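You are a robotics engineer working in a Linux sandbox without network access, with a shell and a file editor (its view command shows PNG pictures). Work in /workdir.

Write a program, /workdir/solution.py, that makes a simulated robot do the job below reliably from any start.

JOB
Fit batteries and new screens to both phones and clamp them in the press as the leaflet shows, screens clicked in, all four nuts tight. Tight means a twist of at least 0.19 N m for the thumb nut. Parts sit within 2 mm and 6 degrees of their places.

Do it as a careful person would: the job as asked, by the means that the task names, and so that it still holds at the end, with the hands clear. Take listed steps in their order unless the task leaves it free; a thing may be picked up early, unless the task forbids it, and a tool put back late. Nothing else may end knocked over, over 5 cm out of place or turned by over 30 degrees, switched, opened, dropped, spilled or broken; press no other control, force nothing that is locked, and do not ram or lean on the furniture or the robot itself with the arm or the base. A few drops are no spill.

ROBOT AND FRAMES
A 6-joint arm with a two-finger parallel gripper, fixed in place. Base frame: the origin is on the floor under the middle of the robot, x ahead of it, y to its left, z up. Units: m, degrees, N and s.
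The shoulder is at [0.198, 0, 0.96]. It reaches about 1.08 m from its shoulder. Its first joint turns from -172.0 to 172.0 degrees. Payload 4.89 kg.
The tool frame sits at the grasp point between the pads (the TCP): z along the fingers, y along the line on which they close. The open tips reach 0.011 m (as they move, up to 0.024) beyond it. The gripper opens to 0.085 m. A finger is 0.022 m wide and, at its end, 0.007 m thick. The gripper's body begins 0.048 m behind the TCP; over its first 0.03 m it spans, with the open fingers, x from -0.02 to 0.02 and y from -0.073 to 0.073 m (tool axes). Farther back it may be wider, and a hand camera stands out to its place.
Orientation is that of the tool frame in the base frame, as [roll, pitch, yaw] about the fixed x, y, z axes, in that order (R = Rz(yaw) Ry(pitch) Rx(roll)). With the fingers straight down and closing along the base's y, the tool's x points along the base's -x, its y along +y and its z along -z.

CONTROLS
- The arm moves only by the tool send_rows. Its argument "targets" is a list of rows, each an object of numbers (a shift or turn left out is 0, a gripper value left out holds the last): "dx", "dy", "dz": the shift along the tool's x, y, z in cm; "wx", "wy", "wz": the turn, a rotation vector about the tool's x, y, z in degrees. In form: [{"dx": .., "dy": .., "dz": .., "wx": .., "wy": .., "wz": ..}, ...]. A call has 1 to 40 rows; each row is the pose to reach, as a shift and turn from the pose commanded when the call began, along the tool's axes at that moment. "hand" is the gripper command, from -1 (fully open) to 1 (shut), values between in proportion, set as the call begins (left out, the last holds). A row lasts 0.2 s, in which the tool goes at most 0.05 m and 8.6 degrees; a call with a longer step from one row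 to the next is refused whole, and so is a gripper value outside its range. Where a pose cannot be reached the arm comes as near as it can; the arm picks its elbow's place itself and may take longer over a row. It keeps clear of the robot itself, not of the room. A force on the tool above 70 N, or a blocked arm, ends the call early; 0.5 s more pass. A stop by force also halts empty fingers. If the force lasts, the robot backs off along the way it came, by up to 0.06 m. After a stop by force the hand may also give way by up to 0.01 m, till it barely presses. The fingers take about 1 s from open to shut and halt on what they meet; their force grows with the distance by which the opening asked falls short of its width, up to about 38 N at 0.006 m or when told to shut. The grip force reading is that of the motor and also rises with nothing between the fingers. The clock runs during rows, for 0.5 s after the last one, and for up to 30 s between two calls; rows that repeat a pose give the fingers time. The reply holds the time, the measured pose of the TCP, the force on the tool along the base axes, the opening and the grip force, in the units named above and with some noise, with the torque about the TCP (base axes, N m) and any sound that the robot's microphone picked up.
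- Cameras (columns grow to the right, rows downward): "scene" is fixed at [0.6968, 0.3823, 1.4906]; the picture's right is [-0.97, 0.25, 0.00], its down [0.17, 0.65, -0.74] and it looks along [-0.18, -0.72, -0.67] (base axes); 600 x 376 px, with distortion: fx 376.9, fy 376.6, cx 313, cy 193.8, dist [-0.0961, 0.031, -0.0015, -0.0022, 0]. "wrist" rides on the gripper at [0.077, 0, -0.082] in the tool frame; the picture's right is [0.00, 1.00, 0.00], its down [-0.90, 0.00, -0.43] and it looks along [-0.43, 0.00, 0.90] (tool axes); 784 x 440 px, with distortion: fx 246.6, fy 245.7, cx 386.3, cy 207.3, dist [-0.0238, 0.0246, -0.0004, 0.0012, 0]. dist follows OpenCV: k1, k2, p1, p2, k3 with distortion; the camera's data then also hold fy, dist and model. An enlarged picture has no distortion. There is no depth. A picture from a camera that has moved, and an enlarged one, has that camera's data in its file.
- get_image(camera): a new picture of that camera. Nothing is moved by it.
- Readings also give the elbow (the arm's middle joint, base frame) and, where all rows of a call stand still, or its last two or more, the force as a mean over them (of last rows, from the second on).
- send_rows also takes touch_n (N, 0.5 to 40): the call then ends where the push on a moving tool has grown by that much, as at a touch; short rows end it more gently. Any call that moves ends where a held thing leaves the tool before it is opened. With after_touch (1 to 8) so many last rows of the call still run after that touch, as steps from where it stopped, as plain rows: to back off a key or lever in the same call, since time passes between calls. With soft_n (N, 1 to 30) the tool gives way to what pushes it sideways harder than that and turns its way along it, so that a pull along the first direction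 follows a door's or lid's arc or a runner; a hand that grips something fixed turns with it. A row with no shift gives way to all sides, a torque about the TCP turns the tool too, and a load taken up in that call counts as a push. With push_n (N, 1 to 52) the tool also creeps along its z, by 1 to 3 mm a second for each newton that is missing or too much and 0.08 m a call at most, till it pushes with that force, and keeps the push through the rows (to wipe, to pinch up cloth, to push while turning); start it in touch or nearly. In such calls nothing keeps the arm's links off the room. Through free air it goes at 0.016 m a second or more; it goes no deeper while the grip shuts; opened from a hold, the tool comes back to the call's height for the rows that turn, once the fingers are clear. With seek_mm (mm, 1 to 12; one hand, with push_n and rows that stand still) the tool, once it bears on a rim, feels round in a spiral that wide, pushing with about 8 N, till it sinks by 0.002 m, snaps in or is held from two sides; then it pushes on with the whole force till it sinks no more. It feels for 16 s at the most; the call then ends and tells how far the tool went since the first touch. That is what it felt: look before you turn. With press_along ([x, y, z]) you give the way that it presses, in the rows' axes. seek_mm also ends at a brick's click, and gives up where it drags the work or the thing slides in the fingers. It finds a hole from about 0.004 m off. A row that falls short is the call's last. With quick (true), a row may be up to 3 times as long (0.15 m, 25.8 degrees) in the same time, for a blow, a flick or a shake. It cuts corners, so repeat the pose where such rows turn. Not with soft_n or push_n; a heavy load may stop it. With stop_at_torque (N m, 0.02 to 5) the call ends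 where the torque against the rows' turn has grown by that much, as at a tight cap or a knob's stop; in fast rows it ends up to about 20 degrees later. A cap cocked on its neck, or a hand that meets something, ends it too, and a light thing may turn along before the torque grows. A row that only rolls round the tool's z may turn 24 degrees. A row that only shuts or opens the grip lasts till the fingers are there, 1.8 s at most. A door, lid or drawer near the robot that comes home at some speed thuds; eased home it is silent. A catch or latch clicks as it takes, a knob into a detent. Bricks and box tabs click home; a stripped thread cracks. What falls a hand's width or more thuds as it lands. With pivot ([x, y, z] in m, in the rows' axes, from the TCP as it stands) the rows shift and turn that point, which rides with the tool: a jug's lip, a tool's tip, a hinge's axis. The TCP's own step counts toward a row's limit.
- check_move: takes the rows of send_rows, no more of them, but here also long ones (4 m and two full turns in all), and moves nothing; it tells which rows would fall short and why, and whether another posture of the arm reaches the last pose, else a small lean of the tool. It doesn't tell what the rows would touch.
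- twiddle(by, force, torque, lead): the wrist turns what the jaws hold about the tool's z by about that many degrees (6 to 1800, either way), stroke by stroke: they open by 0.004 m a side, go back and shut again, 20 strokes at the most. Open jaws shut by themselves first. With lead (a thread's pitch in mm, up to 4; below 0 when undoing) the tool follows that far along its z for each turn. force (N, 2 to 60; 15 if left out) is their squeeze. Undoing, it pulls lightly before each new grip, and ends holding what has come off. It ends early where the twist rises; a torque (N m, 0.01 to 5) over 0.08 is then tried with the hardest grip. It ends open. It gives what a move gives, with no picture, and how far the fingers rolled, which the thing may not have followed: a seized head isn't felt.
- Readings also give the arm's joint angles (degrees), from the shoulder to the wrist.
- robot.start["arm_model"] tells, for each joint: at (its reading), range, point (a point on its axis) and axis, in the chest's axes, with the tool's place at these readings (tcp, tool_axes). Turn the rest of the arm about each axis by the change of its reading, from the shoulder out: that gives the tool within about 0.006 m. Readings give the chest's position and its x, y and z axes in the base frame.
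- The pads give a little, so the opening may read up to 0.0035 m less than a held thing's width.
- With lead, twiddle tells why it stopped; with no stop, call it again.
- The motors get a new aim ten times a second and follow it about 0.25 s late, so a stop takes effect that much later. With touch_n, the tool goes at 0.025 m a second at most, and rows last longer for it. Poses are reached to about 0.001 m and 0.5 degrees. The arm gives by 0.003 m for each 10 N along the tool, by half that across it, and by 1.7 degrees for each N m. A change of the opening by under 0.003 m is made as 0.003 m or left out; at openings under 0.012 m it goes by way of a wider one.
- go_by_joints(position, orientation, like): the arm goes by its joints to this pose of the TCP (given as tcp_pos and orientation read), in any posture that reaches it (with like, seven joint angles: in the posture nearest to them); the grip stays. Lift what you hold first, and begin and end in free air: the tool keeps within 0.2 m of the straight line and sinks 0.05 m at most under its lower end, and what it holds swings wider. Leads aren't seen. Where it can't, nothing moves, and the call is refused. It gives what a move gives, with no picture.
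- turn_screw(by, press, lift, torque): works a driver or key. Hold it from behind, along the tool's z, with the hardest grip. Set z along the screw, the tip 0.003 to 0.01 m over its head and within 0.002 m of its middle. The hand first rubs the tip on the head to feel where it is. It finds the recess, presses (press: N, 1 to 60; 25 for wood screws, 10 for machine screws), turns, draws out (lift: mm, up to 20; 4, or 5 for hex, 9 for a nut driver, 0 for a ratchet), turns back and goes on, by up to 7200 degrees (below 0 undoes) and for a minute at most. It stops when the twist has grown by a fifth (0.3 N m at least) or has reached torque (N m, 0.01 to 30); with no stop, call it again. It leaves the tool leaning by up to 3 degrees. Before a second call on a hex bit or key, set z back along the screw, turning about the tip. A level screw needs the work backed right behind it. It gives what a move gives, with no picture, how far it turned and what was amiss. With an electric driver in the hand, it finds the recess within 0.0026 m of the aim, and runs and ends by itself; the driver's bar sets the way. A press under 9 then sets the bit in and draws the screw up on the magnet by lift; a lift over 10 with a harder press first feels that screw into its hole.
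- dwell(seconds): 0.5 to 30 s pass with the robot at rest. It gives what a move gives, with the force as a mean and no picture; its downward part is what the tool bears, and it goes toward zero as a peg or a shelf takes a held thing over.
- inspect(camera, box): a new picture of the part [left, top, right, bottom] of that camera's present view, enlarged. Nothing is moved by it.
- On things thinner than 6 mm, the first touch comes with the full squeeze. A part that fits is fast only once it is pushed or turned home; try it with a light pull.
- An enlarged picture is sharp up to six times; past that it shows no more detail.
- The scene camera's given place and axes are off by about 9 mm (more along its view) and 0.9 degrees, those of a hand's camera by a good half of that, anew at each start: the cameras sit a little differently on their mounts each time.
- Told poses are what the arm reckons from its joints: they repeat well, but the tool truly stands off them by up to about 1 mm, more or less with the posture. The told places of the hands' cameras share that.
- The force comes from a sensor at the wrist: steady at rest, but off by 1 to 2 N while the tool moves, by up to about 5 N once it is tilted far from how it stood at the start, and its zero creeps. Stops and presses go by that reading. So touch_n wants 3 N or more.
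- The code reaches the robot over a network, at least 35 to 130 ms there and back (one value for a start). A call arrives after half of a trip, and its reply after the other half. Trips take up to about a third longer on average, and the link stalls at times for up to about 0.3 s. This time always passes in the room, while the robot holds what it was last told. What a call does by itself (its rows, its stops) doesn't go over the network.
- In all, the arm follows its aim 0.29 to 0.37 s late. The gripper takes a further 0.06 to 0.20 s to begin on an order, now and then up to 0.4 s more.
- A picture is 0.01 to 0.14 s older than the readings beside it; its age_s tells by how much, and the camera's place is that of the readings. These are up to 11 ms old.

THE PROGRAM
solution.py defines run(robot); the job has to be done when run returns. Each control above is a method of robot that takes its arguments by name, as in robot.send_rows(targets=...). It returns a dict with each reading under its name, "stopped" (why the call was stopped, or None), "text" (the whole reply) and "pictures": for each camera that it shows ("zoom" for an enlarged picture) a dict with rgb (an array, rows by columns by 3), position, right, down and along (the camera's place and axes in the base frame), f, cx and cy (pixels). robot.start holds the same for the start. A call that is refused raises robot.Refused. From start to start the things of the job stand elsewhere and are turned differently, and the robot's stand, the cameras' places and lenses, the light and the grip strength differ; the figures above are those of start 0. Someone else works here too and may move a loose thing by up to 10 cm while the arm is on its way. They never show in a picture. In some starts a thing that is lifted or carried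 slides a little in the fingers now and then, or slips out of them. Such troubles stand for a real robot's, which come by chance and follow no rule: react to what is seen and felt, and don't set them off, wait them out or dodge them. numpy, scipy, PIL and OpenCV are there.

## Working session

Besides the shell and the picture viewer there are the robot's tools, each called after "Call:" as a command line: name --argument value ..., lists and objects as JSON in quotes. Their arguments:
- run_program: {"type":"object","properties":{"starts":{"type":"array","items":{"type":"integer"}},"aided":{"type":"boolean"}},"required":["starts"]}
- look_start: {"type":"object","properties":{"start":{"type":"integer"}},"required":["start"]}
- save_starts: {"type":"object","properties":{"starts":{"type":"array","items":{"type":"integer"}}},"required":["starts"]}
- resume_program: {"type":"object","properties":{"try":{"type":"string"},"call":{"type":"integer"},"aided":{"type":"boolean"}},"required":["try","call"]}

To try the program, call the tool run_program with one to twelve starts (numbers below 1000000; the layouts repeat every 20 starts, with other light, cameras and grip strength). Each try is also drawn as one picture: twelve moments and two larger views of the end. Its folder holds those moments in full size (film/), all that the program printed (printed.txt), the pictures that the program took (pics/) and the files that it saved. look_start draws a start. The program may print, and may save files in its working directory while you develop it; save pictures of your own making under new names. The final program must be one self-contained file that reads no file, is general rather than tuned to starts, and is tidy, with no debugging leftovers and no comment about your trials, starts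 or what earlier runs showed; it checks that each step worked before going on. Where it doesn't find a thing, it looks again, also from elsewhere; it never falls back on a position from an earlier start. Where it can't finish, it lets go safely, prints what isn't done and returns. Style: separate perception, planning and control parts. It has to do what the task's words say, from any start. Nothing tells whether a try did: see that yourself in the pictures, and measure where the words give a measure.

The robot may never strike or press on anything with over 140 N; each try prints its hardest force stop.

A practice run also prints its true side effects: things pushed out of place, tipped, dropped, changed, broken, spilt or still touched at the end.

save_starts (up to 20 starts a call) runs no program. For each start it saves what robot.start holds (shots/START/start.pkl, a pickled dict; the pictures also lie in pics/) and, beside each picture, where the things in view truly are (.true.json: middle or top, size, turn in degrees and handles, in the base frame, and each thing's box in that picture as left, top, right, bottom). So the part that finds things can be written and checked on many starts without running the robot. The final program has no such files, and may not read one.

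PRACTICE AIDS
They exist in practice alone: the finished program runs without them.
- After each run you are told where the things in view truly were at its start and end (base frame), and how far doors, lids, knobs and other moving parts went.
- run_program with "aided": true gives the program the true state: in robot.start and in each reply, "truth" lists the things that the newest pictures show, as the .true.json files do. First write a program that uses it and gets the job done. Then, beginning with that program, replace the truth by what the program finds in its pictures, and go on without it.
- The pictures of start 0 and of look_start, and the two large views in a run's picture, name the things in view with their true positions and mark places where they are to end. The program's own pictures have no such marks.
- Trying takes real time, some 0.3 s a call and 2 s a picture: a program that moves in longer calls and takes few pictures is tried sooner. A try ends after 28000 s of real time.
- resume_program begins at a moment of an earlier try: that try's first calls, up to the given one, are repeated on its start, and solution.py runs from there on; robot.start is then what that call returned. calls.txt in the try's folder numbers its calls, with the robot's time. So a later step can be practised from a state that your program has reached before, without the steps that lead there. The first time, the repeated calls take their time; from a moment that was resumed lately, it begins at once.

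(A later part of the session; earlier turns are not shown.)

```bash
cd /workdir && ls && cat build.sh && wc -l src/*.py && cat src/f_job.py
```

```text
build.sh
mont.py
pics
runs
shots
solution.py
src
start0
tmp
trace.txt
#!/bin/bash
# build.sh [tail files...] : joins the parts into solution.py
cd /workdir; cat src/[a-z]_*.py "$@" > solution.py; cat src/[a-z]_*.py > tmp/sol.py
  104 src/a_geometry.py
  309 src/b_models.py
  403 src/c_perception.py
  372 src/d_planning.py
  334 src/e_control.py
  293 src/f_job.py
 1815 total
# ======================================================================================
# Looking round
# ======================================================================================

def look_for_press(arm, camera):
    mat = find_mat(arm.robot)
    bearing = np.degrees(np.arctan2(*(arm.aim.p if mat is None else mat)[1::-1]))
    arm.move(arm.aim.at_height(max(arm.aim.p[2], BENCH_HEIGHT + 320)), gap=FULL_GAP)
    for swing in (0, -25, 25, -50, 50, -80, 80):
        outwards = turn("z", bearing + swing)[:, 0]
        arm.move(Pose(560 * outwards + (0, 0, BENCH_HEIGHT + 340), pointing_down(bearing + swing + 180, 8)))
        press = find_press(camera.shoot(), (*(650 * outwards[:2]), BENCH_HEIGHT), 450)
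        if press is not None:
            return Pose.level(press.p, press.yaw)
    raise Trouble("the press was not found")


class Scout:
    """Takes the camera round the bench."""
    WIDE = [(x, y, 390, 0) for x, y in ((-330, -90), (-330, 140), (0, 100), (330, 140), (330, -90), (0, -100))]
    CLOSE = [(x, y, 290, 25) for x, ys in ((-440, (-130, 60, 250)), (-220, (250, 60, -130)), (0, (-130, 60)),
                                           (220, (-130, 60, 250)), (440, (250, 60, -130))) for y in ys]

    def __init__(self, hand):
        self.hand, self.arm, self.camera, self.bench = hand, hand.arm, hand.camera, hand.bench

    def look_for_leaflet(self):
        for x, lean in ((0, -35), (-80, -27), (80, -27)):
            self.arm.move(self.camera.stand_to_see(self.bench.press @ (x, 220, 70), self.bench.heading, lean, 13, 400))
            self.bench.leaflet = find_leaflet(self.camera.shoot(), self.bench.press)
            if self.bench.leaflet is not None:
                return
        self.bench.leaflet = self.bench.press @ Pose((0, 140, MAT_LEVEL))      # as near as there is room for it

    def calibrate(self):
        """Look at the press from many places and feel its height, to find where it is and where the camera sits."""
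        bench, matches = self.bench, []

        def observe(*stations):
            for x, y, z, swing in stations:
                self.hand.go(bench.fingertips_at((x, y, z), swing), gap=FULL_GAP)
                view = self.camera.shoot(bench.press @ box_corners((-90, 90), (-65, 65), [0]))
                seen = find_press(view, bench.press.p, 130)
                if seen:
                    matches.append(Matches(view, LABELS, seen, 1.0))
            if len(matches) < 4:
                raise Trouble("the press could not be seen well enough")
            bench.press = self.camera.calibrate(matches, bench.press)

        observe((0, 0, 220, 0), (0, 0, 220, -90), (0, 0, 90, -90), (0, 0, 90, 90), (0, 0, 220, 90), (0, -60, 150, 0))
        bench.press = bench.press.raised(self.hand.feel((0, 0), 0.0, doubt=20.0))
        observe((0, 0, 60, 0), (-52, 60, 45, 0), (52, 60, 45, 0), (52, 0, 45, 0), (-52, 0, 45, 0))

    def look(self, target, distance, points, swing, lean, slant):
        """A picture of the points, from a distance to the target; None if there is no place to take it from."""
        tool = self.hand.planner.viewpoint(target, distance, swing, lean, slant)
        if tool is None or not self.hand.go(tool, gap=FULL_GAP):
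            return None
        return self.camera.shoot(points)

    def look_down_on(self, part, pose, margin, swing=0.0, more_slant=0.0):
        """A picture of a part at a pose and a margin round it, taken with the tool upright if that can be."""
        distance = 135 + 0.35 * part.size[1] + 0.6 * max(margin, 25)
        slant = max(0.0, np.degrees(np.arctan2(part.size[1] / 2 + margin, distance)) - 15) + more_slant
        return self.look(pose @ (0, 0, part.size[2]), distance, pose @ part.corners(margin), swing, 0, slant)

    def scan(self, parts, centre, distance, swing, levels=(-5,)):
        """Look over the bench round a point and note the parts of these kinds."""
        press, half = self.bench.press, 0.46 * distance
        ends = Pose.level(centre, press.yaw + swing) @ box_corners([0], (-half, half), [0])
        view = self.look(centre, distance, ends, swing, 13, 13)
        for level in levels if view else ():
            self.bench.note(search(view, parts, centre, 1.7 * half, press.p[2] + level, press.yaw))
        if view and parts == (NUT,):
            self.bench.note([Sighting(NUT, Pose.level(spot, press.yaw).raised(-10), 0.5, view)
                             for spot in brass_spots(view, press.p[2])])

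    def survey(self, parts, stations, enough=lambda: False):
        for x, y, distance, swing in stations:
            if not enough():
                self.scan(parts, self.bench.press @ (x, y, 0), distance, swing)

    def examine(self, part, pose, margin, levels, swing, wanted):
        """Look from two places for a part round a pose, at these levels over it."""
        views = [view for slant in (0, 25) if (view := self.look_down_on(part, pose, margin, swing, slant))]
        if not views:
            return None
        return study(views, SHAPES[part], pose.p, part.size[1] / 2 + margin, pose.p[2] + np.array(levels),
                     self.bench.press.yaw, wanted)

    def inspect(self, step):
        """The part of this step at its place; None if it isn't seen there."""
        part, seat = step.part, self.bench.seat(step)
        view = self.look_down_on(part, seat, 12)
        seen = view and recognise([view], part, seat, (2, 2, 0.5, 0.5, 0.5, 2), least=0.62)
        return seen or self.examine(part, seat, 25, (0,), 30, self.bench.is_loose)

    def locate(self, step, attempt, place):
        """A loose part for this step, seen from close by, or None. After a first attempt it is sought round `place`."""
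        bench, part, swing = self.bench, step.part, (0, 30, -30, 0, 55, -55)[attempt % 6]
        spot = Pose.level(place, bench.press.yaw).at_height(bench.press.p[2])

        def rumours():
            return [seen for seen in bench.loose if seen.part in SHAPES[part]]

        def follow(rumour):
            bench.forget(rumour)
            seen = self.examine(part, rumour.pose, 25, (0,), swing, bench.is_loose)
            if seen:
                bench.forget(seen)
            return seen

        if attempt:
            stray = self.examine(part, spot, 90, (-10, 4, 20), swing, bench.is_stray)
            if seen := (stray and follow(stray)) or self.inspect(step):
                bench.forget(seen)
                return seen
            self.scan((part,), spot.p, 330, 0, levels=(MAT_LEVEL, RIB_LEVEL, 14))
        for stations in (self.WIDE, self.CLOSE, self.WIDE, ()):
            while rumours():
                seen = follow(min(rumours(), key=lambda seen: length(seen.pose.p - spot.p) + 400 * (not seen.is_sure)))
                if seen:
                    return seen
            self.survey((part,), stations, enough=lambda: any(seen.is_sure for seen in rumours()))
        return None


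# ======================================================================================
# The job
# ======================================================================================

class Job:
    ATTEMPTS = 18
    FEEL_ERROR = 0.7                        # by how much two nuts at the same height may feel apart
    PAIRS = (STEPS[-4:-2], STEPS[-2:])      # the nuts of each plate

    def __init__(self, robot):
        self.robot, self.arm = robot, Arm(robot)
        self.camera = Camera(robot, self.arm)
        self.bench = self.planner = self.hand = self.scout = self.spanner = None
        self.to_do = [f"fit the {step}" for step in STEPS] + [f"tighten the {step}" for step in STEPS[-4:]]

    def set_up(self):
        self.bench = Bench(look_for_press(self.arm, self.camera))
        self.planner = Planner(Reach(self.robot.start), self.camera, self.bench)
        self.hand = Hand(self.arm, self.camera, self.planner)
        self.scout, self.spanner = Scout(self.hand), Spanner(self.hand)
        self.scout.look_for_leaflet()
        self.scout.calibrate()
        self.scout.survey(PARTS, Scout.WIDE)

    def assemble(self):
        for step in STEPS:
            self.fit_part(step)
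            self.bench.done.append(step)
            self.to_do.pop(0)

    def fit_part(self, step):
        """Find a part, bring it and check it. One that lies at its place is checked twice before it is lifted again."""
        before, place, searches, checks = None, self.bench.seat(step).p, 0, 0
        for attempt in range(self.ATTEMPTS):
            seen = self.scout.locate(step, attempt, place)
            if seen is None:
                searches += 1
                if searches == 3:
                    raise Trouble(f"no {step.part.name} was found")
                continue
            placed = checks < 2 and self.bench.miss(step, seen) is not None
            if not placed:
                unmoved = before is not None and length(seen.pose.p - before.pose.p) < 4
                placed, checks = self.bring(step, seen, attempt, unmoved), 0
            if placed and self.settle(step):
                return
            before, checks = seen, checks + placed
            place = self.bench.seat(step).p if placed else self.arm.pose.p
        raise Trouble(f"the {step} could not be fitted")

    def bring(self, step, seen, attempt, unmoved):
        """Take a part to its place, or else make it lie better for the next attempt; tell whether it was placed."""
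        planner, relief = self.planner, Relief(self.bench, seen, seen.view)
        overturn = seen.part is not step.part and planner.grasp(seen, relief, overturn=True)
        grasp = overturn or planner.grasp(seen, relief)
        if step.part is not NUT and (grasp is None or planner.is_awkward(seen, attempt)):
            self.free(seen, stuck=unmoved and not planner.failures_at(seen))
            return False
        hold = grasp and self.hand.take(seen, grasp, confirm=not unmoved and abs(grasp.lean) <= 30)
        if not hold:
            return False
        if seen.part is step.part and abs(grasp.lean) <= 30 and self.hand.place(step, hold):
            return True
        if self.arm.holds:
            self.hand.set_down(hold, sum(planner.OVERTURN) - grasp.lean if overturn else np.clip(grasp.lean, -35, 55))
        return False

    def free(self, seen, stuck):
        """Drag a flat part to where the fingers can get at it; `stuck` if the last drag did not move it."""
        view = self.scout.look_down_on(seen.part, seen.pose, 130) or seen.view
        self.bench.review(view)
        self.bench.forget(seen)
        self.planner.failed.clear()
        relief = Relief(self.bench, seen, view)
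        shift = self.planner.drag(seen, relief, stuck)
        if shift is not None:
            self.hand.drag(seen, seen.pose.shifted(shift), relief)

    def settle(self, step):
        """Check by eye and by touch that a part is home, and ease it in if it nearly is; tell whether it is."""
        part, rubbed = step.part, False
        for _ in range(5):
            seen = self.scout.inspect(step)
            miss = self.bench.miss(step, seen) if seen else Pose() if step.on_stud else None
            if miss is None:
                return False
            if not step.on_stud and (length(miss.p[:2]) > step.tolerance or abs(miss.yaw) > 2.5):
                self.hand.drag(seen, self.bench.seat(step), Relief(self.bench, seen, seen.view))
            elif part in SCREENS:
                return self.hand.click(step.place[0], step.probe[1])
            elif -0.8 < (error := self.hand.feel(*step.probe)) < (0.35 if step.may_catch and not rubbed else 0.7):
                return True
            elif error > 0 and step.may_catch:
                self.hand.feel(*step.probe, rub=2.0)
                rubbed = True
            elif abs(error) > 1.3:
                return False
        return False

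    def clamp(self):
        for bay, pair in zip(BAYS, self.PAIRS):
            for _ in range(3):
                self.hand.click(bay, NUT_SEAT - WASHER.size[2])
                self.run_down(pair)
                leader = self.tighten(pair)
                if self.hand.is_latched(bay):
                    break
                self.ease_off(pair, leader)
            else:
                raise Trouble("a screen keeps popping out under its plate")
            del self.to_do[:2]

    def run_down(self, pair):
        """Spin both nuts of a plate down to the same height, a little short of tight."""
        facets_per_mm, plays = 360 / FACET / THREAD_PITCH, [pair[0].place[2] - NUT_SEAT] * 2
        for _ in range(5):
            plays = [self.spanner.play(step, play) for step, play in zip(pair, plays)]
            if abs(plays[0] - plays[1]) > self.FEEL_ERROR:
                plays = [np.median([play] + [self.spanner.play(step, play) for _ in range(2)]) for step, play in zip(pair, plays)]
            if abs(plays[0] - plays[1]) <= self.FEEL_ERROR:
                plays = [np.mean(plays)] * 2
            goal = 1.6 if max(plays) > 2.5 else 0.6
            for step, play in zip(pair, plays):
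                self.spanner.spin(step, play, max(0, round((play - goal) * facets_per_mm)))
            if goal < 1:
                return
            plays = [goal] * 2
        raise Trouble(f"the {pair[int(np.argmax(plays))]} or its fellow does not run down")

    def tighten(self, pair):
        """Nip both nuts by turns, the looser one first, until neither gives; return the one that was tight first."""
        turned, proven, k, leader = [FACET, FACET], [False, False], 0, None
        for _ in range(80):
            turned[k], twist = self.spanner.nip(pair[k])
            leader = leader or (pair[k] if turned[k] < FACET else None)
            if turned[k] < 4:
                proven[k] = twist > PROOF_TORQUE
                k = k if proven[1 - k] else 1 - k
            else:
                proven = [False, False]
                k = 1 - k if turned[1 - k] >= turned[k] else k
            if all(proven):
                return leader
        raise Trouble(f"the {pair[k]} does not get tight")

    def ease_off(self, pair, leader):
        """Loosen a plate that has come down askew."""
        for step in pair:
            self.spanner.spin(step, 0.0, -18 if step is leader else -14)

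    def withdraw(self):
        """Let go of what is held and take the hand clear."""
        if self.hand is not None:
            self.hand.let_go()
            self.hand.go(self.bench.fingertips_at((0, -40, 170)), gap=FULL_GAP)


def run(robot):
    job = Job(robot)
    try:
        job.set_up()
        job.assemble()
        job.clamp()
    except (Trouble, robot.Refused) as trouble:
        print(f"Stopped: {trouble}. Still to do: {'; '.join(job.to_do)}.")
    job.withdraw()
```

```bash
cd /workdir && cat src/a_geometry.py src/b_models.py
```

```text
"""Fit batteries and new screens to two phones and clamp them in the screen press.

Lengths are in millimetres and angles in degrees, except in the calls to the robot.
The frame of a part has its origin in the middle of the underside, x across, y towards the
phone's top end and z up. The frame of the press lies in the middle of its upper face, with
the gold bay at -x.
"""
import re
from dataclasses import dataclass
from itertools import product, takewhile
from typing import Callable

import cv2
import numpy as np
from scipy.ndimage import gaussian_filter1d
from scipy.optimize import least_squares
from scipy.spatial.transform import Rotation


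class Trouble(Exception):
    """A step could not be done."""


# ======================================================================================
# Geometry
# ======================================================================================

def turn(axis, angle):
    return Rotation.from_euler(axis, angle, degrees=True).as_matrix()


def wrap(angle):
    return (angle + 180.0) % 360.0 - 180.0


def length(vector):
    return float(np.linalg.norm(vector))


def unit(vector):
    return np.asarray(vector, float) / max(length(vector), 1e-9)


class Pose:
    """A rigid placement. `pose @ other` chains two poses, `pose @ points` maps points."""

    def __init__(self, p=(0.0, 0.0, 0.0), R=np.eye(3)):
        self.p, self.R = np.array(p, float), np.array(R, float)

    @staticmethod
    def level(p, yaw=0.0):
        return Pose(p, turn("z", yaw))

    @staticmethod
    def from_twist(twist):
        """From a shift and a rotation vector."""
        return Pose(twist[:3], cv2.Rodrigues(np.radians(np.array(twist[3:6], float)))[0])

    def twist(self):
        return np.r_[self.p, Rotation.from_matrix(self.R).as_rotvec(degrees=True)]

    def __matmul__(self, other):
        if isinstance(other, Pose):
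            return Pose(self.p + self.R @ other.p, self.R @ other.R)
        return np.asarray(other, float) @ self.R.T + self.p

    def inverse(self):
        return Pose(-self.R.T @ self.p, self.R.T)

    def raised(self, height):
        return self.shifted((0.0, 0.0, height))

    def shifted(self, shift):
        return Pose(self.p + shift, self.R)

    def at_height(self, z):
        return self.raised(z - self.p[2])

    @property
    def yaw(self):
        return float(np.degrees(np.arctan2(self.R[1, 0], self.R[0, 0])))

    @property
    def tilt(self):
        """The angle between the z axis and the vertical line."""
        return float(np.degrees(np.arccos(min(1.0, abs(self.R[2, 2])))))


def between(start, goal, step, angle):
    """Poses on the straight way to a goal, at most `step` and `angle` apart."""
    way = (start.inverse() @ goal).twist()
    count = max(1, int(np.ceil(max(length(way[:3]) / step, length(way[3:]) / angle))))
    return [start @ Pose.from_twist(way * k / count) for k in range(1, count + 1)]


def pointing_down(heading, lean=0.0):
    """The tool's orientation with the camera's side towards `heading`."""
    return turn("z", heading) @ np.diag([1.0, -1.0, -1.0]) @ turn("y", lean)


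def box_corners(xs, ys, zs):
    return np.array([(x, y, z) for x in xs for y in ys for z in zs], float)


# ======================================================================================
# What the gripper, the press and the parts are like
# ======================================================================================

BENCH_HEIGHT = 750.0    # a first guess only: the height of the press is measured
FULL_GAP, SHUT = 85.3, 0.5


def tip_reach(gap):
    """How far the fingertips stand out beyond the TCP."""
    return float(np.interp(gap, [0, 17.1, 25.2, 34.5, 42.3, 51.3, 59.2, 68.4, FULL_GAP],
                           [24.1, 24.2, 23.8, 23.0, 22.1, 20.6, 19.0, 16.8, 11.0]))


def finger_hulls(gap):
    """Convex bodies in the tool's frame that enclose the fingers and their links."""
    inner, tip = gap / 2, tip_reach(gap)
    pad = box_corners((-12, 12), (inner - 0.5, inner + 9), (tip - 39, tip + 1))
    back = np.r_[box_corners((-9, 9), (inner + 5, inner + 11), [tip - 10]),
                 box_corners((-15, 15), (inner + 2, inner + 26), [tip - 42])]
    links = np.r_[box_corners((-21, 21), (inner + 1, inner + 32), [tip - 36]), box_corners((-21, 21), (4, 75), [-75])]
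    palm = box_corners((-40, 40), (-40, 40), (-75, -62))
    return [hull * (1, side, 1) for hull in (pad, back, links) for side in (-1, 1)] + [palm]


def finger_points(gap):
    """Points in the tool's frame on the ends and the backs of the fingers."""
    profile = [(0.7, 0), (4, 0), (7, 0), (9.5, 6), (11.5, 12), (16, 22), (22, 33)]
    return np.array([(x, side * (gap / 2 + out), tip_reach(gap) - up)
                     for x in np.linspace(-11, 11, 7) for side in (-1, 1) for out, up in profile])


def hand_spheres(gap):
    """Rows of x, y, z and radius in the tool's frame that enclose the hand above its fingers, and the wrist."""
    links = [(0, side * y, z, radius) for side in (-1, 1)
             for y, z, radius in ((gap / 2 + 14, tip_reach(gap) - 46, 18), (gap / 4 + 31, -62, 21))]
    return np.array(links + [(0, 0, -100, 45), (0, 0, -145, 48), (0, 0, -195, 50), (0, 0, -241, 62), (77, 0, -92, 30)])


@dataclass(frozen=True)
class Edges:
    """Points along the edges of a shape."""
    points: np.ndarray
    normals: np.ndarray     # level, and pointing off the face that the edge bounds
    walls: np.ndarray       # the height of the wall that drops from each point
    tints: np.ndarray       # the colour that fades across the edge; zero where any change counts
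    bulges: np.ndarray      # for points on the axis of a cylinder along y: how far towards +x its side shows

    def __add__(self, other):
        return Edges(*(np.concatenate(pair) for pair in zip(vars(self).values(), vars(other).values())))

    def seen_from(self, eye):
        return self.points + np.outer(self.bulges, unit(np.cross((0, 1, 0), eye - self.points.mean(axis=0))))


ANY, LIGHT, DARK = (0, 0, 0), (0.33, 0.33, 0.33), (-0.33, -0.33, -0.33)
YELLOW, BLUE, RED = (0.5, 0.2, -0.7), (-0.7, 0, 0.7), (0.7, -0.7, 0)


def edges_of(points, normals, tint, wall=0.0, bulge=0.0):
    count = len(points)
    return Edges(np.array(points, float), np.array(normals, float), np.full(count, wall),
                 np.tile(np.array(tint, float), (count, 1)), np.full(count, bulge))


def outline(width, extent, radius, centre, tint, wall=0.0):
    """The edge of a rectangle with rounded corners, with as many points on each side."""
    points, normals = [], []
    for quarter in range(4):
        out, side = (width / 2, extent / 2) if quarter % 2 == 0 else (extent / 2, width / 2)
        straight = [(out, y, 0) for y in np.linspace(radius - side, side - radius, 41)[1::2]]
        arc = [turn("z", angle)[:, 0] for angle in (22.5, 45, 67.5) if radius > 2]
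        corner = [(out - radius, side - radius, 0) + radius * normal for normal in arc]
        points += [turn("z", 90 * quarter) @ point + centre for point in straight + corner]
        normals += [turn("z", 90 * quarter) @ normal for normal in [(1, 0, 0)] * len(straight) + arc]
    return edges_of(points, normals, tint, wall)


def ring(diameter, centre, count=24):
    return np.array([turn("z", 360 * k / count)[:, 0] for k in range(count)]) * diameter / 2 + centre


def disc(diameter, height, tint, wall):
    return edges_of(ring(diameter, (0, 0, height), 42), ring(2, 0, 42), tint, wall)


def hole(diameter, centre, tint, wall=0.0):
    return edges_of(ring(diameter, centre), -ring(2, 0), tint, wall)


def stripe(width, y, z, tint):
    """The long edges of a stripe that is 2 mm thick and runs along x."""
    upper, lower = (edges_of([(x, y + side, z) for x in np.linspace(-width / 2, width / 2, 10)], [(0, side, 0)] * 10, tint)
                    for side in (-1, 1))
    return upper + lower


def barrel(diameter, ys, height):
    """The sides of a cylinder that lies along y."""
    left, right = (edges_of([(0, y, height) for y in ys], [(side, 0, 0)] * len(ys), YELLOW, bulge=side * diameter / 2)
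                   for side in (-1, 1))
    return left + right


def barrel_end(diameter, y, height, tint):
    """The upper arc of the end of a cylinder that lies along y."""
    arc = [turn("y", angle) @ (0, y, diameter / 2) + (0, 0, height) for angle in np.linspace(-50, 50, 10)]
    return edges_of(arc, [(0, np.sign(y), 0)] * len(arc), tint)


def slab(size, radius, tint):
    return outline(size[0], size[1], radius, (0, 0, size[2]), tint, wall=size[2])


def patch(xs, ys, z, count=5):
    """Points spread over a rectangle."""
    return box_corners(np.linspace(*xs, count), np.linspace(*ys, count), [z])


BAY_OFFSET, STUD_OFFSET, STUD_HEIGHT = 52.0, 78.0, 33.5
BAYS = (-BAY_OFFSET, BAY_OFFSET)
STUDS = [(bay, end) for bay in BAYS for end in (-STUD_OFFSET, STUD_OFFSET)]
PRESS_SIZE, THREAD_PITCH = (215.0, 199.0), 1.0
GUIDES = (((29.4, 32.4), (38, 52), (0, 6)), ((7, 21), (62.4, 65.4), (0, 6)))        # in each quarter of a bay
RIB_LEVEL, BOARD_LEVEL, MAT_LEVEL = -1.0, -9.0, -14.0       # what parts rest on, from the press's upper face
BENCH_FRONT, BENCH_BACK, BENCH_END = -245.0, 440.0, 630.0
NEIGHBOUR = (-570.0, 50.0)      # the corner of the next workplace
LEAFLET_WIDTH, LEAFLET_HEIGHT, LEAFLET_SLOPE = 420.0, 297.0, 60.0
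LEAFLET = outline(LEAFLET_WIDTH, LEAFLET_HEIGHT, 0, (0, LEAFLET_HEIGHT / 2, 0), LIGHT)
LABELS = outline(44, 100, 4, (-BAY_OFFSET, 0, 0), YELLOW) + outline(44, 100, 4, (BAY_OFFSET, 0, 0), BLUE)


# Each of these tests takes a function that gives the colours at points in the part's frame.

def excess(colours, first, second):
    """How far one channel outweighs another in each colour, from -1 to 1."""
    return (colours[..., first] - colours[..., second]) / (colours[..., first] + colours[..., second] + 10)


def balance(colours, first, second):
    return float(np.median(excess(colours, first, second)))


def brightness(colours):
    return float(np.median(colours.mean(axis=1))) + 5


def is_grey(colours):
    """Grey things take on some of the green of the mat."""
    return abs(balance(colours, 0, 2)) < 0.2 and -0.3 < balance(colours, 0, 1) < 0.17


def body_test(warm):
    def test(colours_at):
        floor = colours_at(patch((-22, 22), (-40, 25), 1))
        rim = balance(colours_at(outline(56.4, 122.4, 7.2, (0, 0, 7), ANY).points), 0, 2) - balance(floor, 0, 2)
        board = colours_at(np.r_[patch((-20, 20), (34.5, 37), 4), patch((8, 20), (36, 43), 4)])
        return (rim if warm else -rim) > 0.06 and balance(board, 1, 0) - balance(floor, 1, 0) > 0.04
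    return test


def screen_test(white):
    def test(colours_at):
        display = np.percentile(colours_at(patch((-20, 20), (-45, 40), 2, 7)).mean(axis=1), 25) + 5
        bezel = brightness(colours_at(patch((-20, 20), (50, 52), 2)))
        slot = colours_at(patch((-5, 5), (54.8, 55.2), 2))
        sides = brightness(colours_at(outline(54.5, 114, 0, (0, 0, 2), ANY).points))
        if white:
            return min(bezel, sides) > 2.2 * display and brightness(slot) < 1.15 * bezel
        return display < 70 and sides < 2.2 * display and brightness(slot) > 1.35 * bezel and is_grey(slot)
    return test


def battery_test(colours_at):
    ends = [(colours_at(patch((-11, 11), (25.5 * end, 28.5 * end), 4, 12)),
             colours_at(patch((-13, 13), (31.5 * end, 33 * end), 4))) for end in (-1, 1)]
    return all(letters.mean() + 5 > 1.06 * brightness(blank) and is_grey(blank) for letters, blank in ends)


def pad_test(colours_at):
    return balance(colours_at(patch((-22, 22), (-52, 52), 5)), 0, 1) > 0.3


def plate_test(colours_at):
    face = colours_at(patch((-22, 22), (-60, 60), 8))
    return is_grey(face) and brightness(face) > 80


def washer_test(colours_at):
    face = colours_at(ring(12.5, (0, 0, 2)))
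    roughness = np.median(abs(np.diff(face.mean(axis=1), append=face[0].mean())))
    return is_grey(face) and roughness < 0.05 * brightness(face)


def brass_test(points):
    def test(colours_at):
        face = colours_at(points)
        return balance(face, 0, 2) > 0.08 and balance(face, 1, 2) > 0.08 and -0.15 < balance(face, 0, 1) < 0.25
    return test


@dataclass(frozen=True, eq=False)
class Part:
    name: str
    size: tuple             # width between the fingers, length and height
    edges: Edges
    test: Callable          # tells the part, and which way round it lies, by its colours
    symmetry: int           # the turn after which it is the same again; 0 for a round part
    tips: float             # the height of the fingertips over its underside in a full grasp
    squeeze: float = 4.0    # by how much the opening asked falls short of its width
    bite: float = 0.0       # how far the fingertips must pass its middle, lest they ride over it

    @property
    def is_slab(self):
        return self.size[1] > 2 * self.size[0]

    @property
    def top(self):
        """The height of the surface in the middle; a phone body is hollow."""
        return 1.4 if self.size is BODY_SIZE else self.size[2]

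    @property
    def freedom(self):
        """Which of the three shifts and the three turns change its look."""
        return np.array([1, 1, 1, 1, not self.edges.bulges.any(), self.symmetry > 0])

    @property
    def face(self):
        """The middle of the edges by which it is known."""
        return Pose((0, 0, self.edges.points[:, 2].mean()))

    def corners(self, margin=0.0):
        x, y = self.size[0] / 2 + margin, self.size[1] / 2 + margin
        return box_corners((-x, x), (-y, y), (0, self.size[2]))


BODY_SIZE, SCREEN_SIZE, BATTERY_SIZE = (58, 124, 7), (58, 124, 2), (34, 72, 4)
PAD_SIZE, PLATE_SIZE, NUT_SIZE = (54, 118, 5), (56, 180, 8), (25.6, 25.6, 15)
GOLD_BODY = Part("gold phone body", BODY_SIZE, slab(BODY_SIZE, 8, YELLOW), body_test(True), 360, -3.0)
BLUE_BODY = Part("blue phone body", BODY_SIZE, slab(BODY_SIZE, 8, BLUE), body_test(False), 360, -3.0)
BATTERY = Part("battery", BATTERY_SIZE, slab(BATTERY_SIZE, 1, ANY), battery_test, 180, -3.0)
WHITE_SCREEN = Part("white screen", SCREEN_SIZE, slab(SCREEN_SIZE, 8, ANY) + outline(51, 101.6, 0, (0, -2.5, 2), DARK),
                    screen_test(True), 360, -5.0)
BLACK_SCREEN = Part("black screen", SCREEN_SIZE, slab(SCREEN_SIZE, 8, ANY) + stripe(12, 55, 2, LIGHT),
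                    screen_test(False), 360, -5.0)
PAD = Part("pad", PAD_SIZE, slab(PAD_SIZE, 6, RED), pad_test, 180, -4.0)
PLATE = Part("plate", PLATE_SIZE, slab(PLATE_SIZE, 6.5, ANY) + hole(7, (0, STUD_OFFSET, 8), ANY)
             + hole(7, (0, -STUD_OFFSET, 8), ANY), plate_test, 180, -4.0, squeeze=8.0)
WASHER = Part("washer", (18, 18, 2), disc(18, 2, ANY, 2) + hole(6.8, (0, 0, 2), ANY, 2),
              washer_test, 0, -5.0, squeeze=9.0, bite=2.8)
NUT = Part("nut", NUT_SIZE, disc(25.6, 15, ANY, 10) + hole(6.6, (0, 0, 15), LIGHT),
           brass_test(ring(17, (0, 0, 15))), 0, 1.0, squeeze=8.0)
SCREENS = (WHITE_SCREEN, BLACK_SCREEN)
PARTS = (GOLD_BODY, BLUE_BODY, BATTERY, WHITE_SCREEN, BLACK_SCREEN, PAD, PLATE, WASHER, NUT)

# A nut that has fallen may show its collar, or lie on its side with the collar towards -y.
UPTURNED_NUT = Part("upturned nut", NUT_SIZE, disc(25.6, 10, ANY, 10) + hole(6.6, (0, 0, 15), LIGHT),
                    brass_test(ring(20, (0, 0, 10))), 0, 0.5, squeeze=8.0)
LYING_NUT = Part("lying nut", (25.6, 20, 25.4),
                 barrel(25.5, np.linspace(-4, 4, 9), 12.7) + barrel_end(25.5, 5, 12.7, ANY) + barrel_end(25.5, -5, 12.7, ANY)
                 + barrel(14, np.linspace(-9, -6.5, 5), 12.7) + barrel_end(14, -10, 12.7, YELLOW),
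                 brass_test(patch((-8, 8), (-4, 4), 23)), 360, 7.0, squeeze=8.0)
SHAPES = {part: (part,) for part in PARTS} | {NUT: (NUT, UPTURNED_NUT, LYING_NUT)}


@dataclass(frozen=True)
class Step:
    """A part and where it goes: x, y and the height of its underside in the frame of the press."""
    part: Part
    place: tuple
    entry: float        # how high above its place it is lined up
    slack: float        # how far above its place it may be let go
    tolerance: float    # how far off its place it may lie

    def __str__(self):
        end = "" if self.part.is_slab else " at the back" if self.place[1] > 0 else " at the front"
        return f"{self.part.name}{end} in the {'gold' if self.place[0] < 0 else 'blue'} bay"

    @property
    def on_stud(self):
        return self.part in (PLATE, WASHER, NUT)

    @property
    def may_catch(self):
        """Whether the part goes into a close fit, where it can hang on an edge."""
        return self.part in (GOLD_BODY, BLUE_BODY, BATTERY, PLATE)

    @property
    def probe(self):
        """Where the fingertips can feel the part, and the height that they should find there."""
        x, y, z = self.place
        if self.part is WASHER:
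            return (x, y - 15.5 * np.sign(y)), z + 1.6
        return (x, y), z + self.part.top


STEPS = ([Step(body, (bay, 0, 0), 12, 12, 1.4) for body, bay in zip((GOLD_BODY, BLUE_BODY), BAYS)]
         + [Step(BATTERY, (bay, -9, 1.5), 11, 11, 1.4) for bay in BAYS]
         + [Step(screen, (bay, 0, 7.3), 9, 9, 1.1) for screen, bay in zip(SCREENS, BAYS)]
         + [Step(PAD, (bay, 0, 8.2), 8, 8, 1.2) for bay in BAYS]
         + [Step(PLATE, (bay, 0, 13.2), 24, 6.5, 1.6) for bay in BAYS]
         + [Step(WASHER, (*stud, 21.2), 17, 9.5, 1.6) for stud in STUDS]
         + [Step(NUT, (*stud, 29.1), 8, 2.4, 1.4) for stud in STUDS])
NUT_SEAT = 23.0                 # the height of the underside of a tight nut
FACET = 360 / 14                # of a nut's rim
TIGHTENING_TORQUE = 0.25        # N m, at which a turn is stopped
PROOF_TORQUE = 0.21             # N m, that a tight nut bears at rest
```

```bash
cd /workdir && cat src/e_control.py
```

```text
# ======================================================================================
# Control
# ======================================================================================

class Arm:
    """Moves the tool to poses in the base frame.

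    Rows count from the commanded pose, which the readings show only to about a millimetre, so
    that pose is reckoned from the rows sent and corrected by the readings in a Kalman filter.
    """
    SCATTER = np.array([0.32] * 3 + [0.15] * 3) ** 2
    MAX_ROWS = 40

    def __init__(self, robot):
        self.robot = robot
        self.sounds = []        # each snap and pop of a screen, with the place of the tool
        self.take_reading(robot.start)

    def take_reading(self, reply):
        """Start the reckoning afresh from a reply."""
        self.reply = reply
        self.aim, self.doubt = self.pose, np.diag(2 * self.SCATTER)

    @property
    def pose(self):
        return Pose(1000 * np.array(self.reply["tcp_pos"]), turn("xyz", self.reply["orientation"]))

    @property
    def gap(self):
        return 1000 * self.reply["finger_gap"]

    @property
    def force(self):
        return np.array(self.reply.get("mean force", self.reply["wrist_force"]), float)

    @property
    def twist(self):
        """The torque with which the tool is resisted in a clockwise turn, seen from above."""
        return -self.reply["ft_torque"][2]

    @property
    def holds(self):
        return self.reply["grip_force"] > 4 and self.gap > 5

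    def send(self, poses, gap=None, **options):
        """Run one row for each pose; tell whether the call was stopped."""
        steps = [(self.aim.inverse() @ pose).twist().round(1) for pose in poses]
        rows = [dict(zip(("dx", "dy", "dz", "wx", "wy", "wz"), map(float, [*step[:3] / 10, *step[3:]])))
                for step in steps]
        if gap is not None:
            options["hand"] = float(np.clip(1 - 2 * gap / FULL_GAP, -1, 1))
        reply = self.robot.send_rows(targets=rows, **options)
        stop = reply["stopped"] or ("out of reach" if "short by" in reply["text"] else None)
        if stop and "as much as was asked" in stop and "push_n" not in options and length(steps[-1][:3]) > 0:
            self.reply = reply
            way = self.aim.R @ steps[-1][:3] / length(steps[-1][:3])
            self.aim = Pose(self.aim.p + way * (way @ (self.pose.p - self.aim.p)), self.aim.R)
            self.doubt[:3, :3] += np.outer(way, way) * self.SCATTER[0]
        elif stop or "push_n" in options:
            self.take_reading(reply)
        else:
            self.reply = reply
            self.reckon(steps[-1])
        self.sounds += [(sound, self.pose.p) for sound in re.findall("snap|pop", str(reply.get("heard", "")))]
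        return bool(stop)

    def reckon(self, step):
        shift = self.aim.R @ step[:3]
        self.aim = self.aim @ Pose.from_twist(step)
        spread = np.eye(6)
        spread[:3, 3:] = np.radians(np.cross(np.eye(3), shift)).T
        self.doubt = spread @ self.doubt @ spread.T + np.diag(0.01 * self.SCATTER)
        moved = np.array([length(shift[:2]) > 3] * 2 + [abs(shift[2]) > 3] + [length(step[3:]) > 1.5] * 3)
        if moved.any():
            error = Pose(self.pose.p - self.aim.p, self.pose.R @ self.aim.R.T).twist()
            seen = np.eye(6)[moved]
            gain = self.doubt @ seen.T @ np.linalg.inv(seen @ self.doubt @ seen.T + np.diag(self.SCATTER[moved]))
            fix = Pose.from_twist(gain @ error[moved])
            self.aim = Pose(self.aim.p + fix.p, fix.R @ self.aim.R)
            self.doubt -= gain @ seen @ self.doubt

    def follow(self, poses, **options):
        """Pass through any number of poses and come to rest; tell whether the way was cut short."""
        calls = [poses[first:first + self.MAX_ROWS - 1] for first in range(0, len(poses), self.MAX_ROWS - 1)]
        return any(self.send(rows + rows[-1:], **options) for rows in calls)

    def move(self, goal, step=40.0, **options):
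        """Go straight to a pose, `step` millimetres a row; tell whether the way was cut short."""
        return self.follow(between(self.aim, goal, step, 8.0), **options)

    def grip(self, gap):
        self.send([self.aim] * 3, gap=gap)

    def lower(self, goal, force=6.0):
        """Creep to a pose; tell whether something was touched on the way."""
        return self.move(goal, step=1.0, touch_n=force)

    def roll(self, angle, step, **options):
        """Turn about the tool's axis, `step` degrees a row; tell whether the turn was cut short."""
        angles = np.linspace(0, angle, int(np.ceil(abs(angle) / step)) + 1)[1:]
        return self.send([self.aim @ Pose.level((0, 0, 0), a) for a in (*angles, angle)], **options)


@dataclass
class Hold:
    """How a part lies in the tool's frame, and the pose that the camera makes out for it then."""
    part: Part
    pose: Pose
    look: Pose

    @property
    def load(self):
        """Points all over the part's faces."""
        xs, ys = (np.linspace(-size / 2, size / 2, int(size / 12) + 2) for size in self.part.size[:2])
        return self.pose @ box_corners(xs, ys, (0, self.part.size[2]))


class Hand:
    """Feels, takes, carries and sets down parts."""
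    PECKS = [(0, 0), (0, 0)] + [size * turn("z", angle)[:2, 0] for size in (1.0, 2.0) for angle in (90, 270, 0, 180)]

    def __init__(self, arm, camera, planner):
        self.arm, self.camera, self.planner, self.bench = arm, camera, planner, planner.bench

    def go(self, goal, **options):
        """Travel through free air; tell whether the tool got there."""
        return not any(self.arm.move(pose, **options) for pose in self.planner.route(self.arm.aim, goal))

    def touch(self, tool, rise, fall, gap=SHUT):
        """Set the fingertips on what they meet between `rise` over a tool pose and `fall` under it."""
        self.go(tool.at_height(max(tool.p[2] + rise, self.planner.travel_height(tool))), gap=gap)
        if self.arm.move(tool.raised(rise), step=5.0, touch_n=5.0):
            self.arm.move(self.arm.aim.raised(3))
        return self.arm.lower(tool.raised(-fall), force=3.5)

    def feel(self, place, height, doubt=3.0, rub=0.0):
        """By how much the top at a place of the press's frame exceeds a height, after rubbing it in a circle."""
        tool = self.bench.fingertips_at((*place, height))
        if self.touch(tool, doubt + 2, doubt + 3):
            pressing = self.arm.aim.raised(-2.5)
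            circle = [pressing.shifted(offset) for offset in ring(2 * rub, 0, 12)] if rub else []
            self.arm.send([pressing] * 2 + circle + circle[:1] + [pressing] * 2)
        felt = self.arm.pose.p[2] - tool.p[2]
        self.arm.move(self.arm.aim.at_height(self.planner.travel_height(tool)))
        return felt

    def is_latched(self, bay):
        """Whether the last thing heard of the screen in a bay was that it snapped in."""
        heard = [sound for sound, place in self.arm.sounds if (self.bench.press.inverse() @ place)[0] * bay > 0]
        return heard[-1:] == ["snap"]

    def click(self, bay, height):
        """Press on what lies in a bay, up to this height, until its screen snaps in; tell whether it did."""
        tool = self.bench.fingertips_at((bay, 0, height))
        if not self.is_latched(bay) and self.touch(tool, 5, 4):
            for _ in range(12):
                if self.is_latched(bay) or self.arm.force[2] > 50:
                    break
                self.arm.send([self.arm.aim.raised(-2)] * 3)
            self.arm.move(tool.raised(15), step=8.0)
        return self.is_latched(bay)

    def drag(self, seen, goal, relief):
        """Slide and turn a flat part under the fingertips, till it lies over a goal."""
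        pose, (tool, gap) = seen.pose, self.planner.fingers_on(seen, relief)
        if self.touch(tool, 9, 8, gap):
            self.arm.send([self.arm.aim.raised(-1.5)] * 2)
            end = Pose.level(goal.p, goal.yaw) @ Pose.level(pose.p, pose.yaw).inverse() @ self.arm.aim
            end = end.at_height(self.arm.aim.p[2])
            step = np.clip(length(end.p - self.arm.aim.p) / 3, 0.5, 4.5)
            self.arm.follow(between(self.arm.aim, end, step, 2.0), push_n=6.0, touch_n=18.0)
        self.arm.move(self.arm.aim.raised(15))

    def take(self, seen, grasp, confirm):
        """Take a part that has been seen; return how it lies in the fingers, or None if that failed."""
        part, pose, width = seen.part, grasp.part, seen.part.size[0]
        if not self.go(grasp.tool.shifted(grasp.way_in).raised(8), gap=grasp.opening):
            self.planner.failed.append(grasp.tool)
            return None
        if confirm:
            pose = self.spot(part, pose)[0]
            if pose is None:
                return None
        tool = pose @ grasp.part.inverse() @ grasp.tool
        self.arm.move(tool.shifted(grasp.way_in))
        if grasp.pinch:
            self.pinch(tool, width)
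        else:
            self.close_on(part, pose, tool, grasp.opening)
        if not self.arm.holds or abs(self.arm.gap - width + 1) > 2.5:
            self.arm.grip(grasp.opening)
            self.planner.failed.append(grasp.tool)
            return None
        pose = pose.shifted(-(self.arm.pose.inverse() @ pose.p)[1] * self.arm.pose.R[:, 1])
        resting, look = self.spot(part, pose)
        hold = Hold(part, *(self.arm.pose.inverse() @ (found or pose) for found in (resting, look)))
        self.arm.move(self.arm.aim.raised(12), step=6.0)
        return hold if self.arm.holds else None

    def close_on(self, part, pose, tool, opening):
        """Lower the open fingers round a part, and close them if they get deep enough."""
        width, _, height = part.size
        if self.arm.move(tool, step=2.5, touch_n=5.0):
            self.arm.move(self.arm.aim.raised(max(0.0, tip_reach(width) - tip_reach(opening) - self.planner.LEEWAY)))
        if bite(part, pose, self.arm.pose) > -0.1 * height - 0.3:
            self.arm.grip(width - part.squeeze)

    def pinch(self, tool, width):
        """Press the fingertips on the ground beside a thin part, and close them little by little."""
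        idle = self.arm.force[2]
        self.arm.lower(tool.raised(-3), force=3.5)
        if self.arm.pose.p[2] > tool.p[2] + 3:
            return
        for depth in (4, 2, 2):
            if self.arm.force[2] < idle + 7:
                self.arm.send([self.arm.aim.raised(-depth)] * 3)
        for spare in (3, 0, -3, -6):
            self.arm.grip(width + spare)

    def spot(self, part, pose):
        """Look at a part close by; return its pose on the plane of the pose expected, and the pose as it looks."""
        view = self.camera.shoot(pose @ part.corners(10))
        seen = recognise([view], part, pose, (3, 3, 1, 0.3, 0.3, 3), least=0.55)
        return (on_plane(view, seen, pose), seen.pose) if seen else (None, None)

    def measure(self, hold):
        """Look whether the part has slid in the fingers; return how it lies now."""
        view = self.camera.shoot(self.arm.pose @ hold.pose @ hold.part.corners(10))
        look = view.tool.inverse() @ after_slide(view, hold.part, view.tool @ hold.look)
        slide = (hold.look.inverse() @ look).twist()
        if length(slide[:3]) < 0.8 and length(slide[3:]) < 1.0:
            return hold
        return Hold(hold.part, look @ hold.look.inverse() @ hold.pose, look)

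    def carry(self, hold, tool):
        """Bring the held part over a tool pose; tell whether it is still held."""
        poses = self.planner.low_route(self.arm.aim, tool, whole_hand(self.arm.gap, hold.load))
        return not self.arm.follow(poses) and self.arm.holds

    def release(self, hold):
        self.arm.grip(hold.part.size[0] + 5.5)
        self.arm.move(self.arm.aim.raised(25))

    def place(self, step, hold):
        """Set the held part in its place and let go; tell whether it got there in the fingers."""
        seat = self.bench.seat(step)
        if not step.part.symmetry:
            seat = seat @ Pose.level((0, 0, 0), self.bench.heading - (seat @ hold.pose.inverse()).yaw)
        if not self.carry(hold, seat @ hold.pose.inverse()):
            return False
        for offset in self.PECKS if step.on_stud else self.PECKS[:2]:
            hold = self.measure(hold)
            tool = seat @ Pose((*offset, 0)) @ hold.pose.inverse()
            self.arm.move(tool.at_height(max(self.arm.aim.p[2], tool.p[2] + step.entry)))
            if not self.arm.move(tool.raised(step.entry), step=5.0, touch_n=6.0):
                self.arm.lower(tool.raised(-2))
            if not self.arm.holds:
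                return False
            if self.arm.pose.p[2] - tool.p[2] < step.slack:
                self.release(hold)
                return True
            self.arm.move(self.arm.aim.at_height(max(self.arm.aim.p[2], tool.p[2] + step.entry) + 2), step=4.0)
        return False

    def set_down(self, hold, lean):
        """Put the held part on the mat with the tool at this lean, or else where the tool is."""
        tool = self.planner.parking(hold.load, lean)
        if tool is not None and self.carry(hold, tool):
            self.arm.move(tool.raised(4), step=10.0)
        self.let_go()

    def let_go(self):
        """Lower whatever is held until it rests on something, and open."""
        if self.arm.holds:
            self.arm.move(self.arm.aim.raised(-120), step=2.5, touch_n=5.0)
            self.arm.grip(self.arm.gap + 9)
            self.arm.move(self.arm.aim.raised(25))


class Spanner:
    """Turns the thumb nuts with the fingers."""
    OPENING, STROKE = 35.0, 9       # the stroke in facets

    def __init__(self, hand):
        self.hand, self.arm, self.bench = hand, hand.arm, hand.bench
        self.swings = {}            # for each nut, the tool's swing at which the fingers lie on its facets

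    def play(self, step, expected):
        """Feel how far a nut stands over the place where it is tight."""
        return expected + self.hand.feel(step.place[:2], NUT_SEAT + NUT.size[2] + expected)

    def grasp_at(self, step, play, swing):
        return self.bench.fingertips_at((*step.place[:2], NUT_SEAT + play + 4), swing)

    def straddle(self, step, play, swing):
        """Lower the open fingers round a nut, at the swing nearest to this one that meets its facets."""
        swing += wrap((self.swings.get(step, swing) - swing) * 360 / FACET) * FACET / 360
        tool = self.grasp_at(step, play, swing)
        self.hand.go(tool.raised(16), gap=self.OPENING)
        self.arm.move(tool, step=2.5, touch_n=5.0)
        return swing

    def let_go(self, step):
        self.swings[step] = wrap(self.arm.pose.yaw - self.bench.heading)
        self.arm.grip(self.OPENING)

    def spin(self, step, play, facets):
        """Turn a nut by so many of its facets: down while it is free, or up."""
        sense = int(np.sign(facets))
        strokes = [sense * min(self.STROKE, abs(facets) - done) for done in range(0, abs(facets), self.STROKE)]
        swing = self.straddle(step, play, strokes[0] * FACET / 2) if strokes else 0
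        for count, stroke in enumerate(strokes):
            if count:
                self.arm.roll(wrap(self.arm.aim.yaw - self.bench.heading) - swing, 22)
                self.arm.move(self.grasp_at(step, play, swing))
            self.arm.grip(NUT.size[0] - 4 if sense > 0 else SHUT)
            self.arm.roll(stroke * FACET, 22 if sense > 0 else 8, stop_at_torque=0.15 if sense > 0 else 1.0)
            self.let_go(step)
            play -= stroke * FACET / 360 * THREAD_PITCH

    def nip(self, step):
        """Turn a nut on by a facet, or until it is tight; return by how many degrees it went and the twist that it bore."""
        swing = self.straddle(step, 0.0, FACET / 2)
        idle = self.arm.twist
        self.arm.grip(SHUT)
        tight = self.arm.roll(FACET, 2.2, stop_at_torque=max(0.05, TIGHTENING_TORQUE - (self.arm.twist - idle)))
        for _ in range(3):
            if tight and self.arm.twist - idle <= PROOF_TORQUE:
                self.arm.roll(0.4, 0.4)
        twist = self.arm.twist - idle
        self.let_go(step)
        return min(FACET, swing - self.swings[step]) if tight else FACET, twist
```

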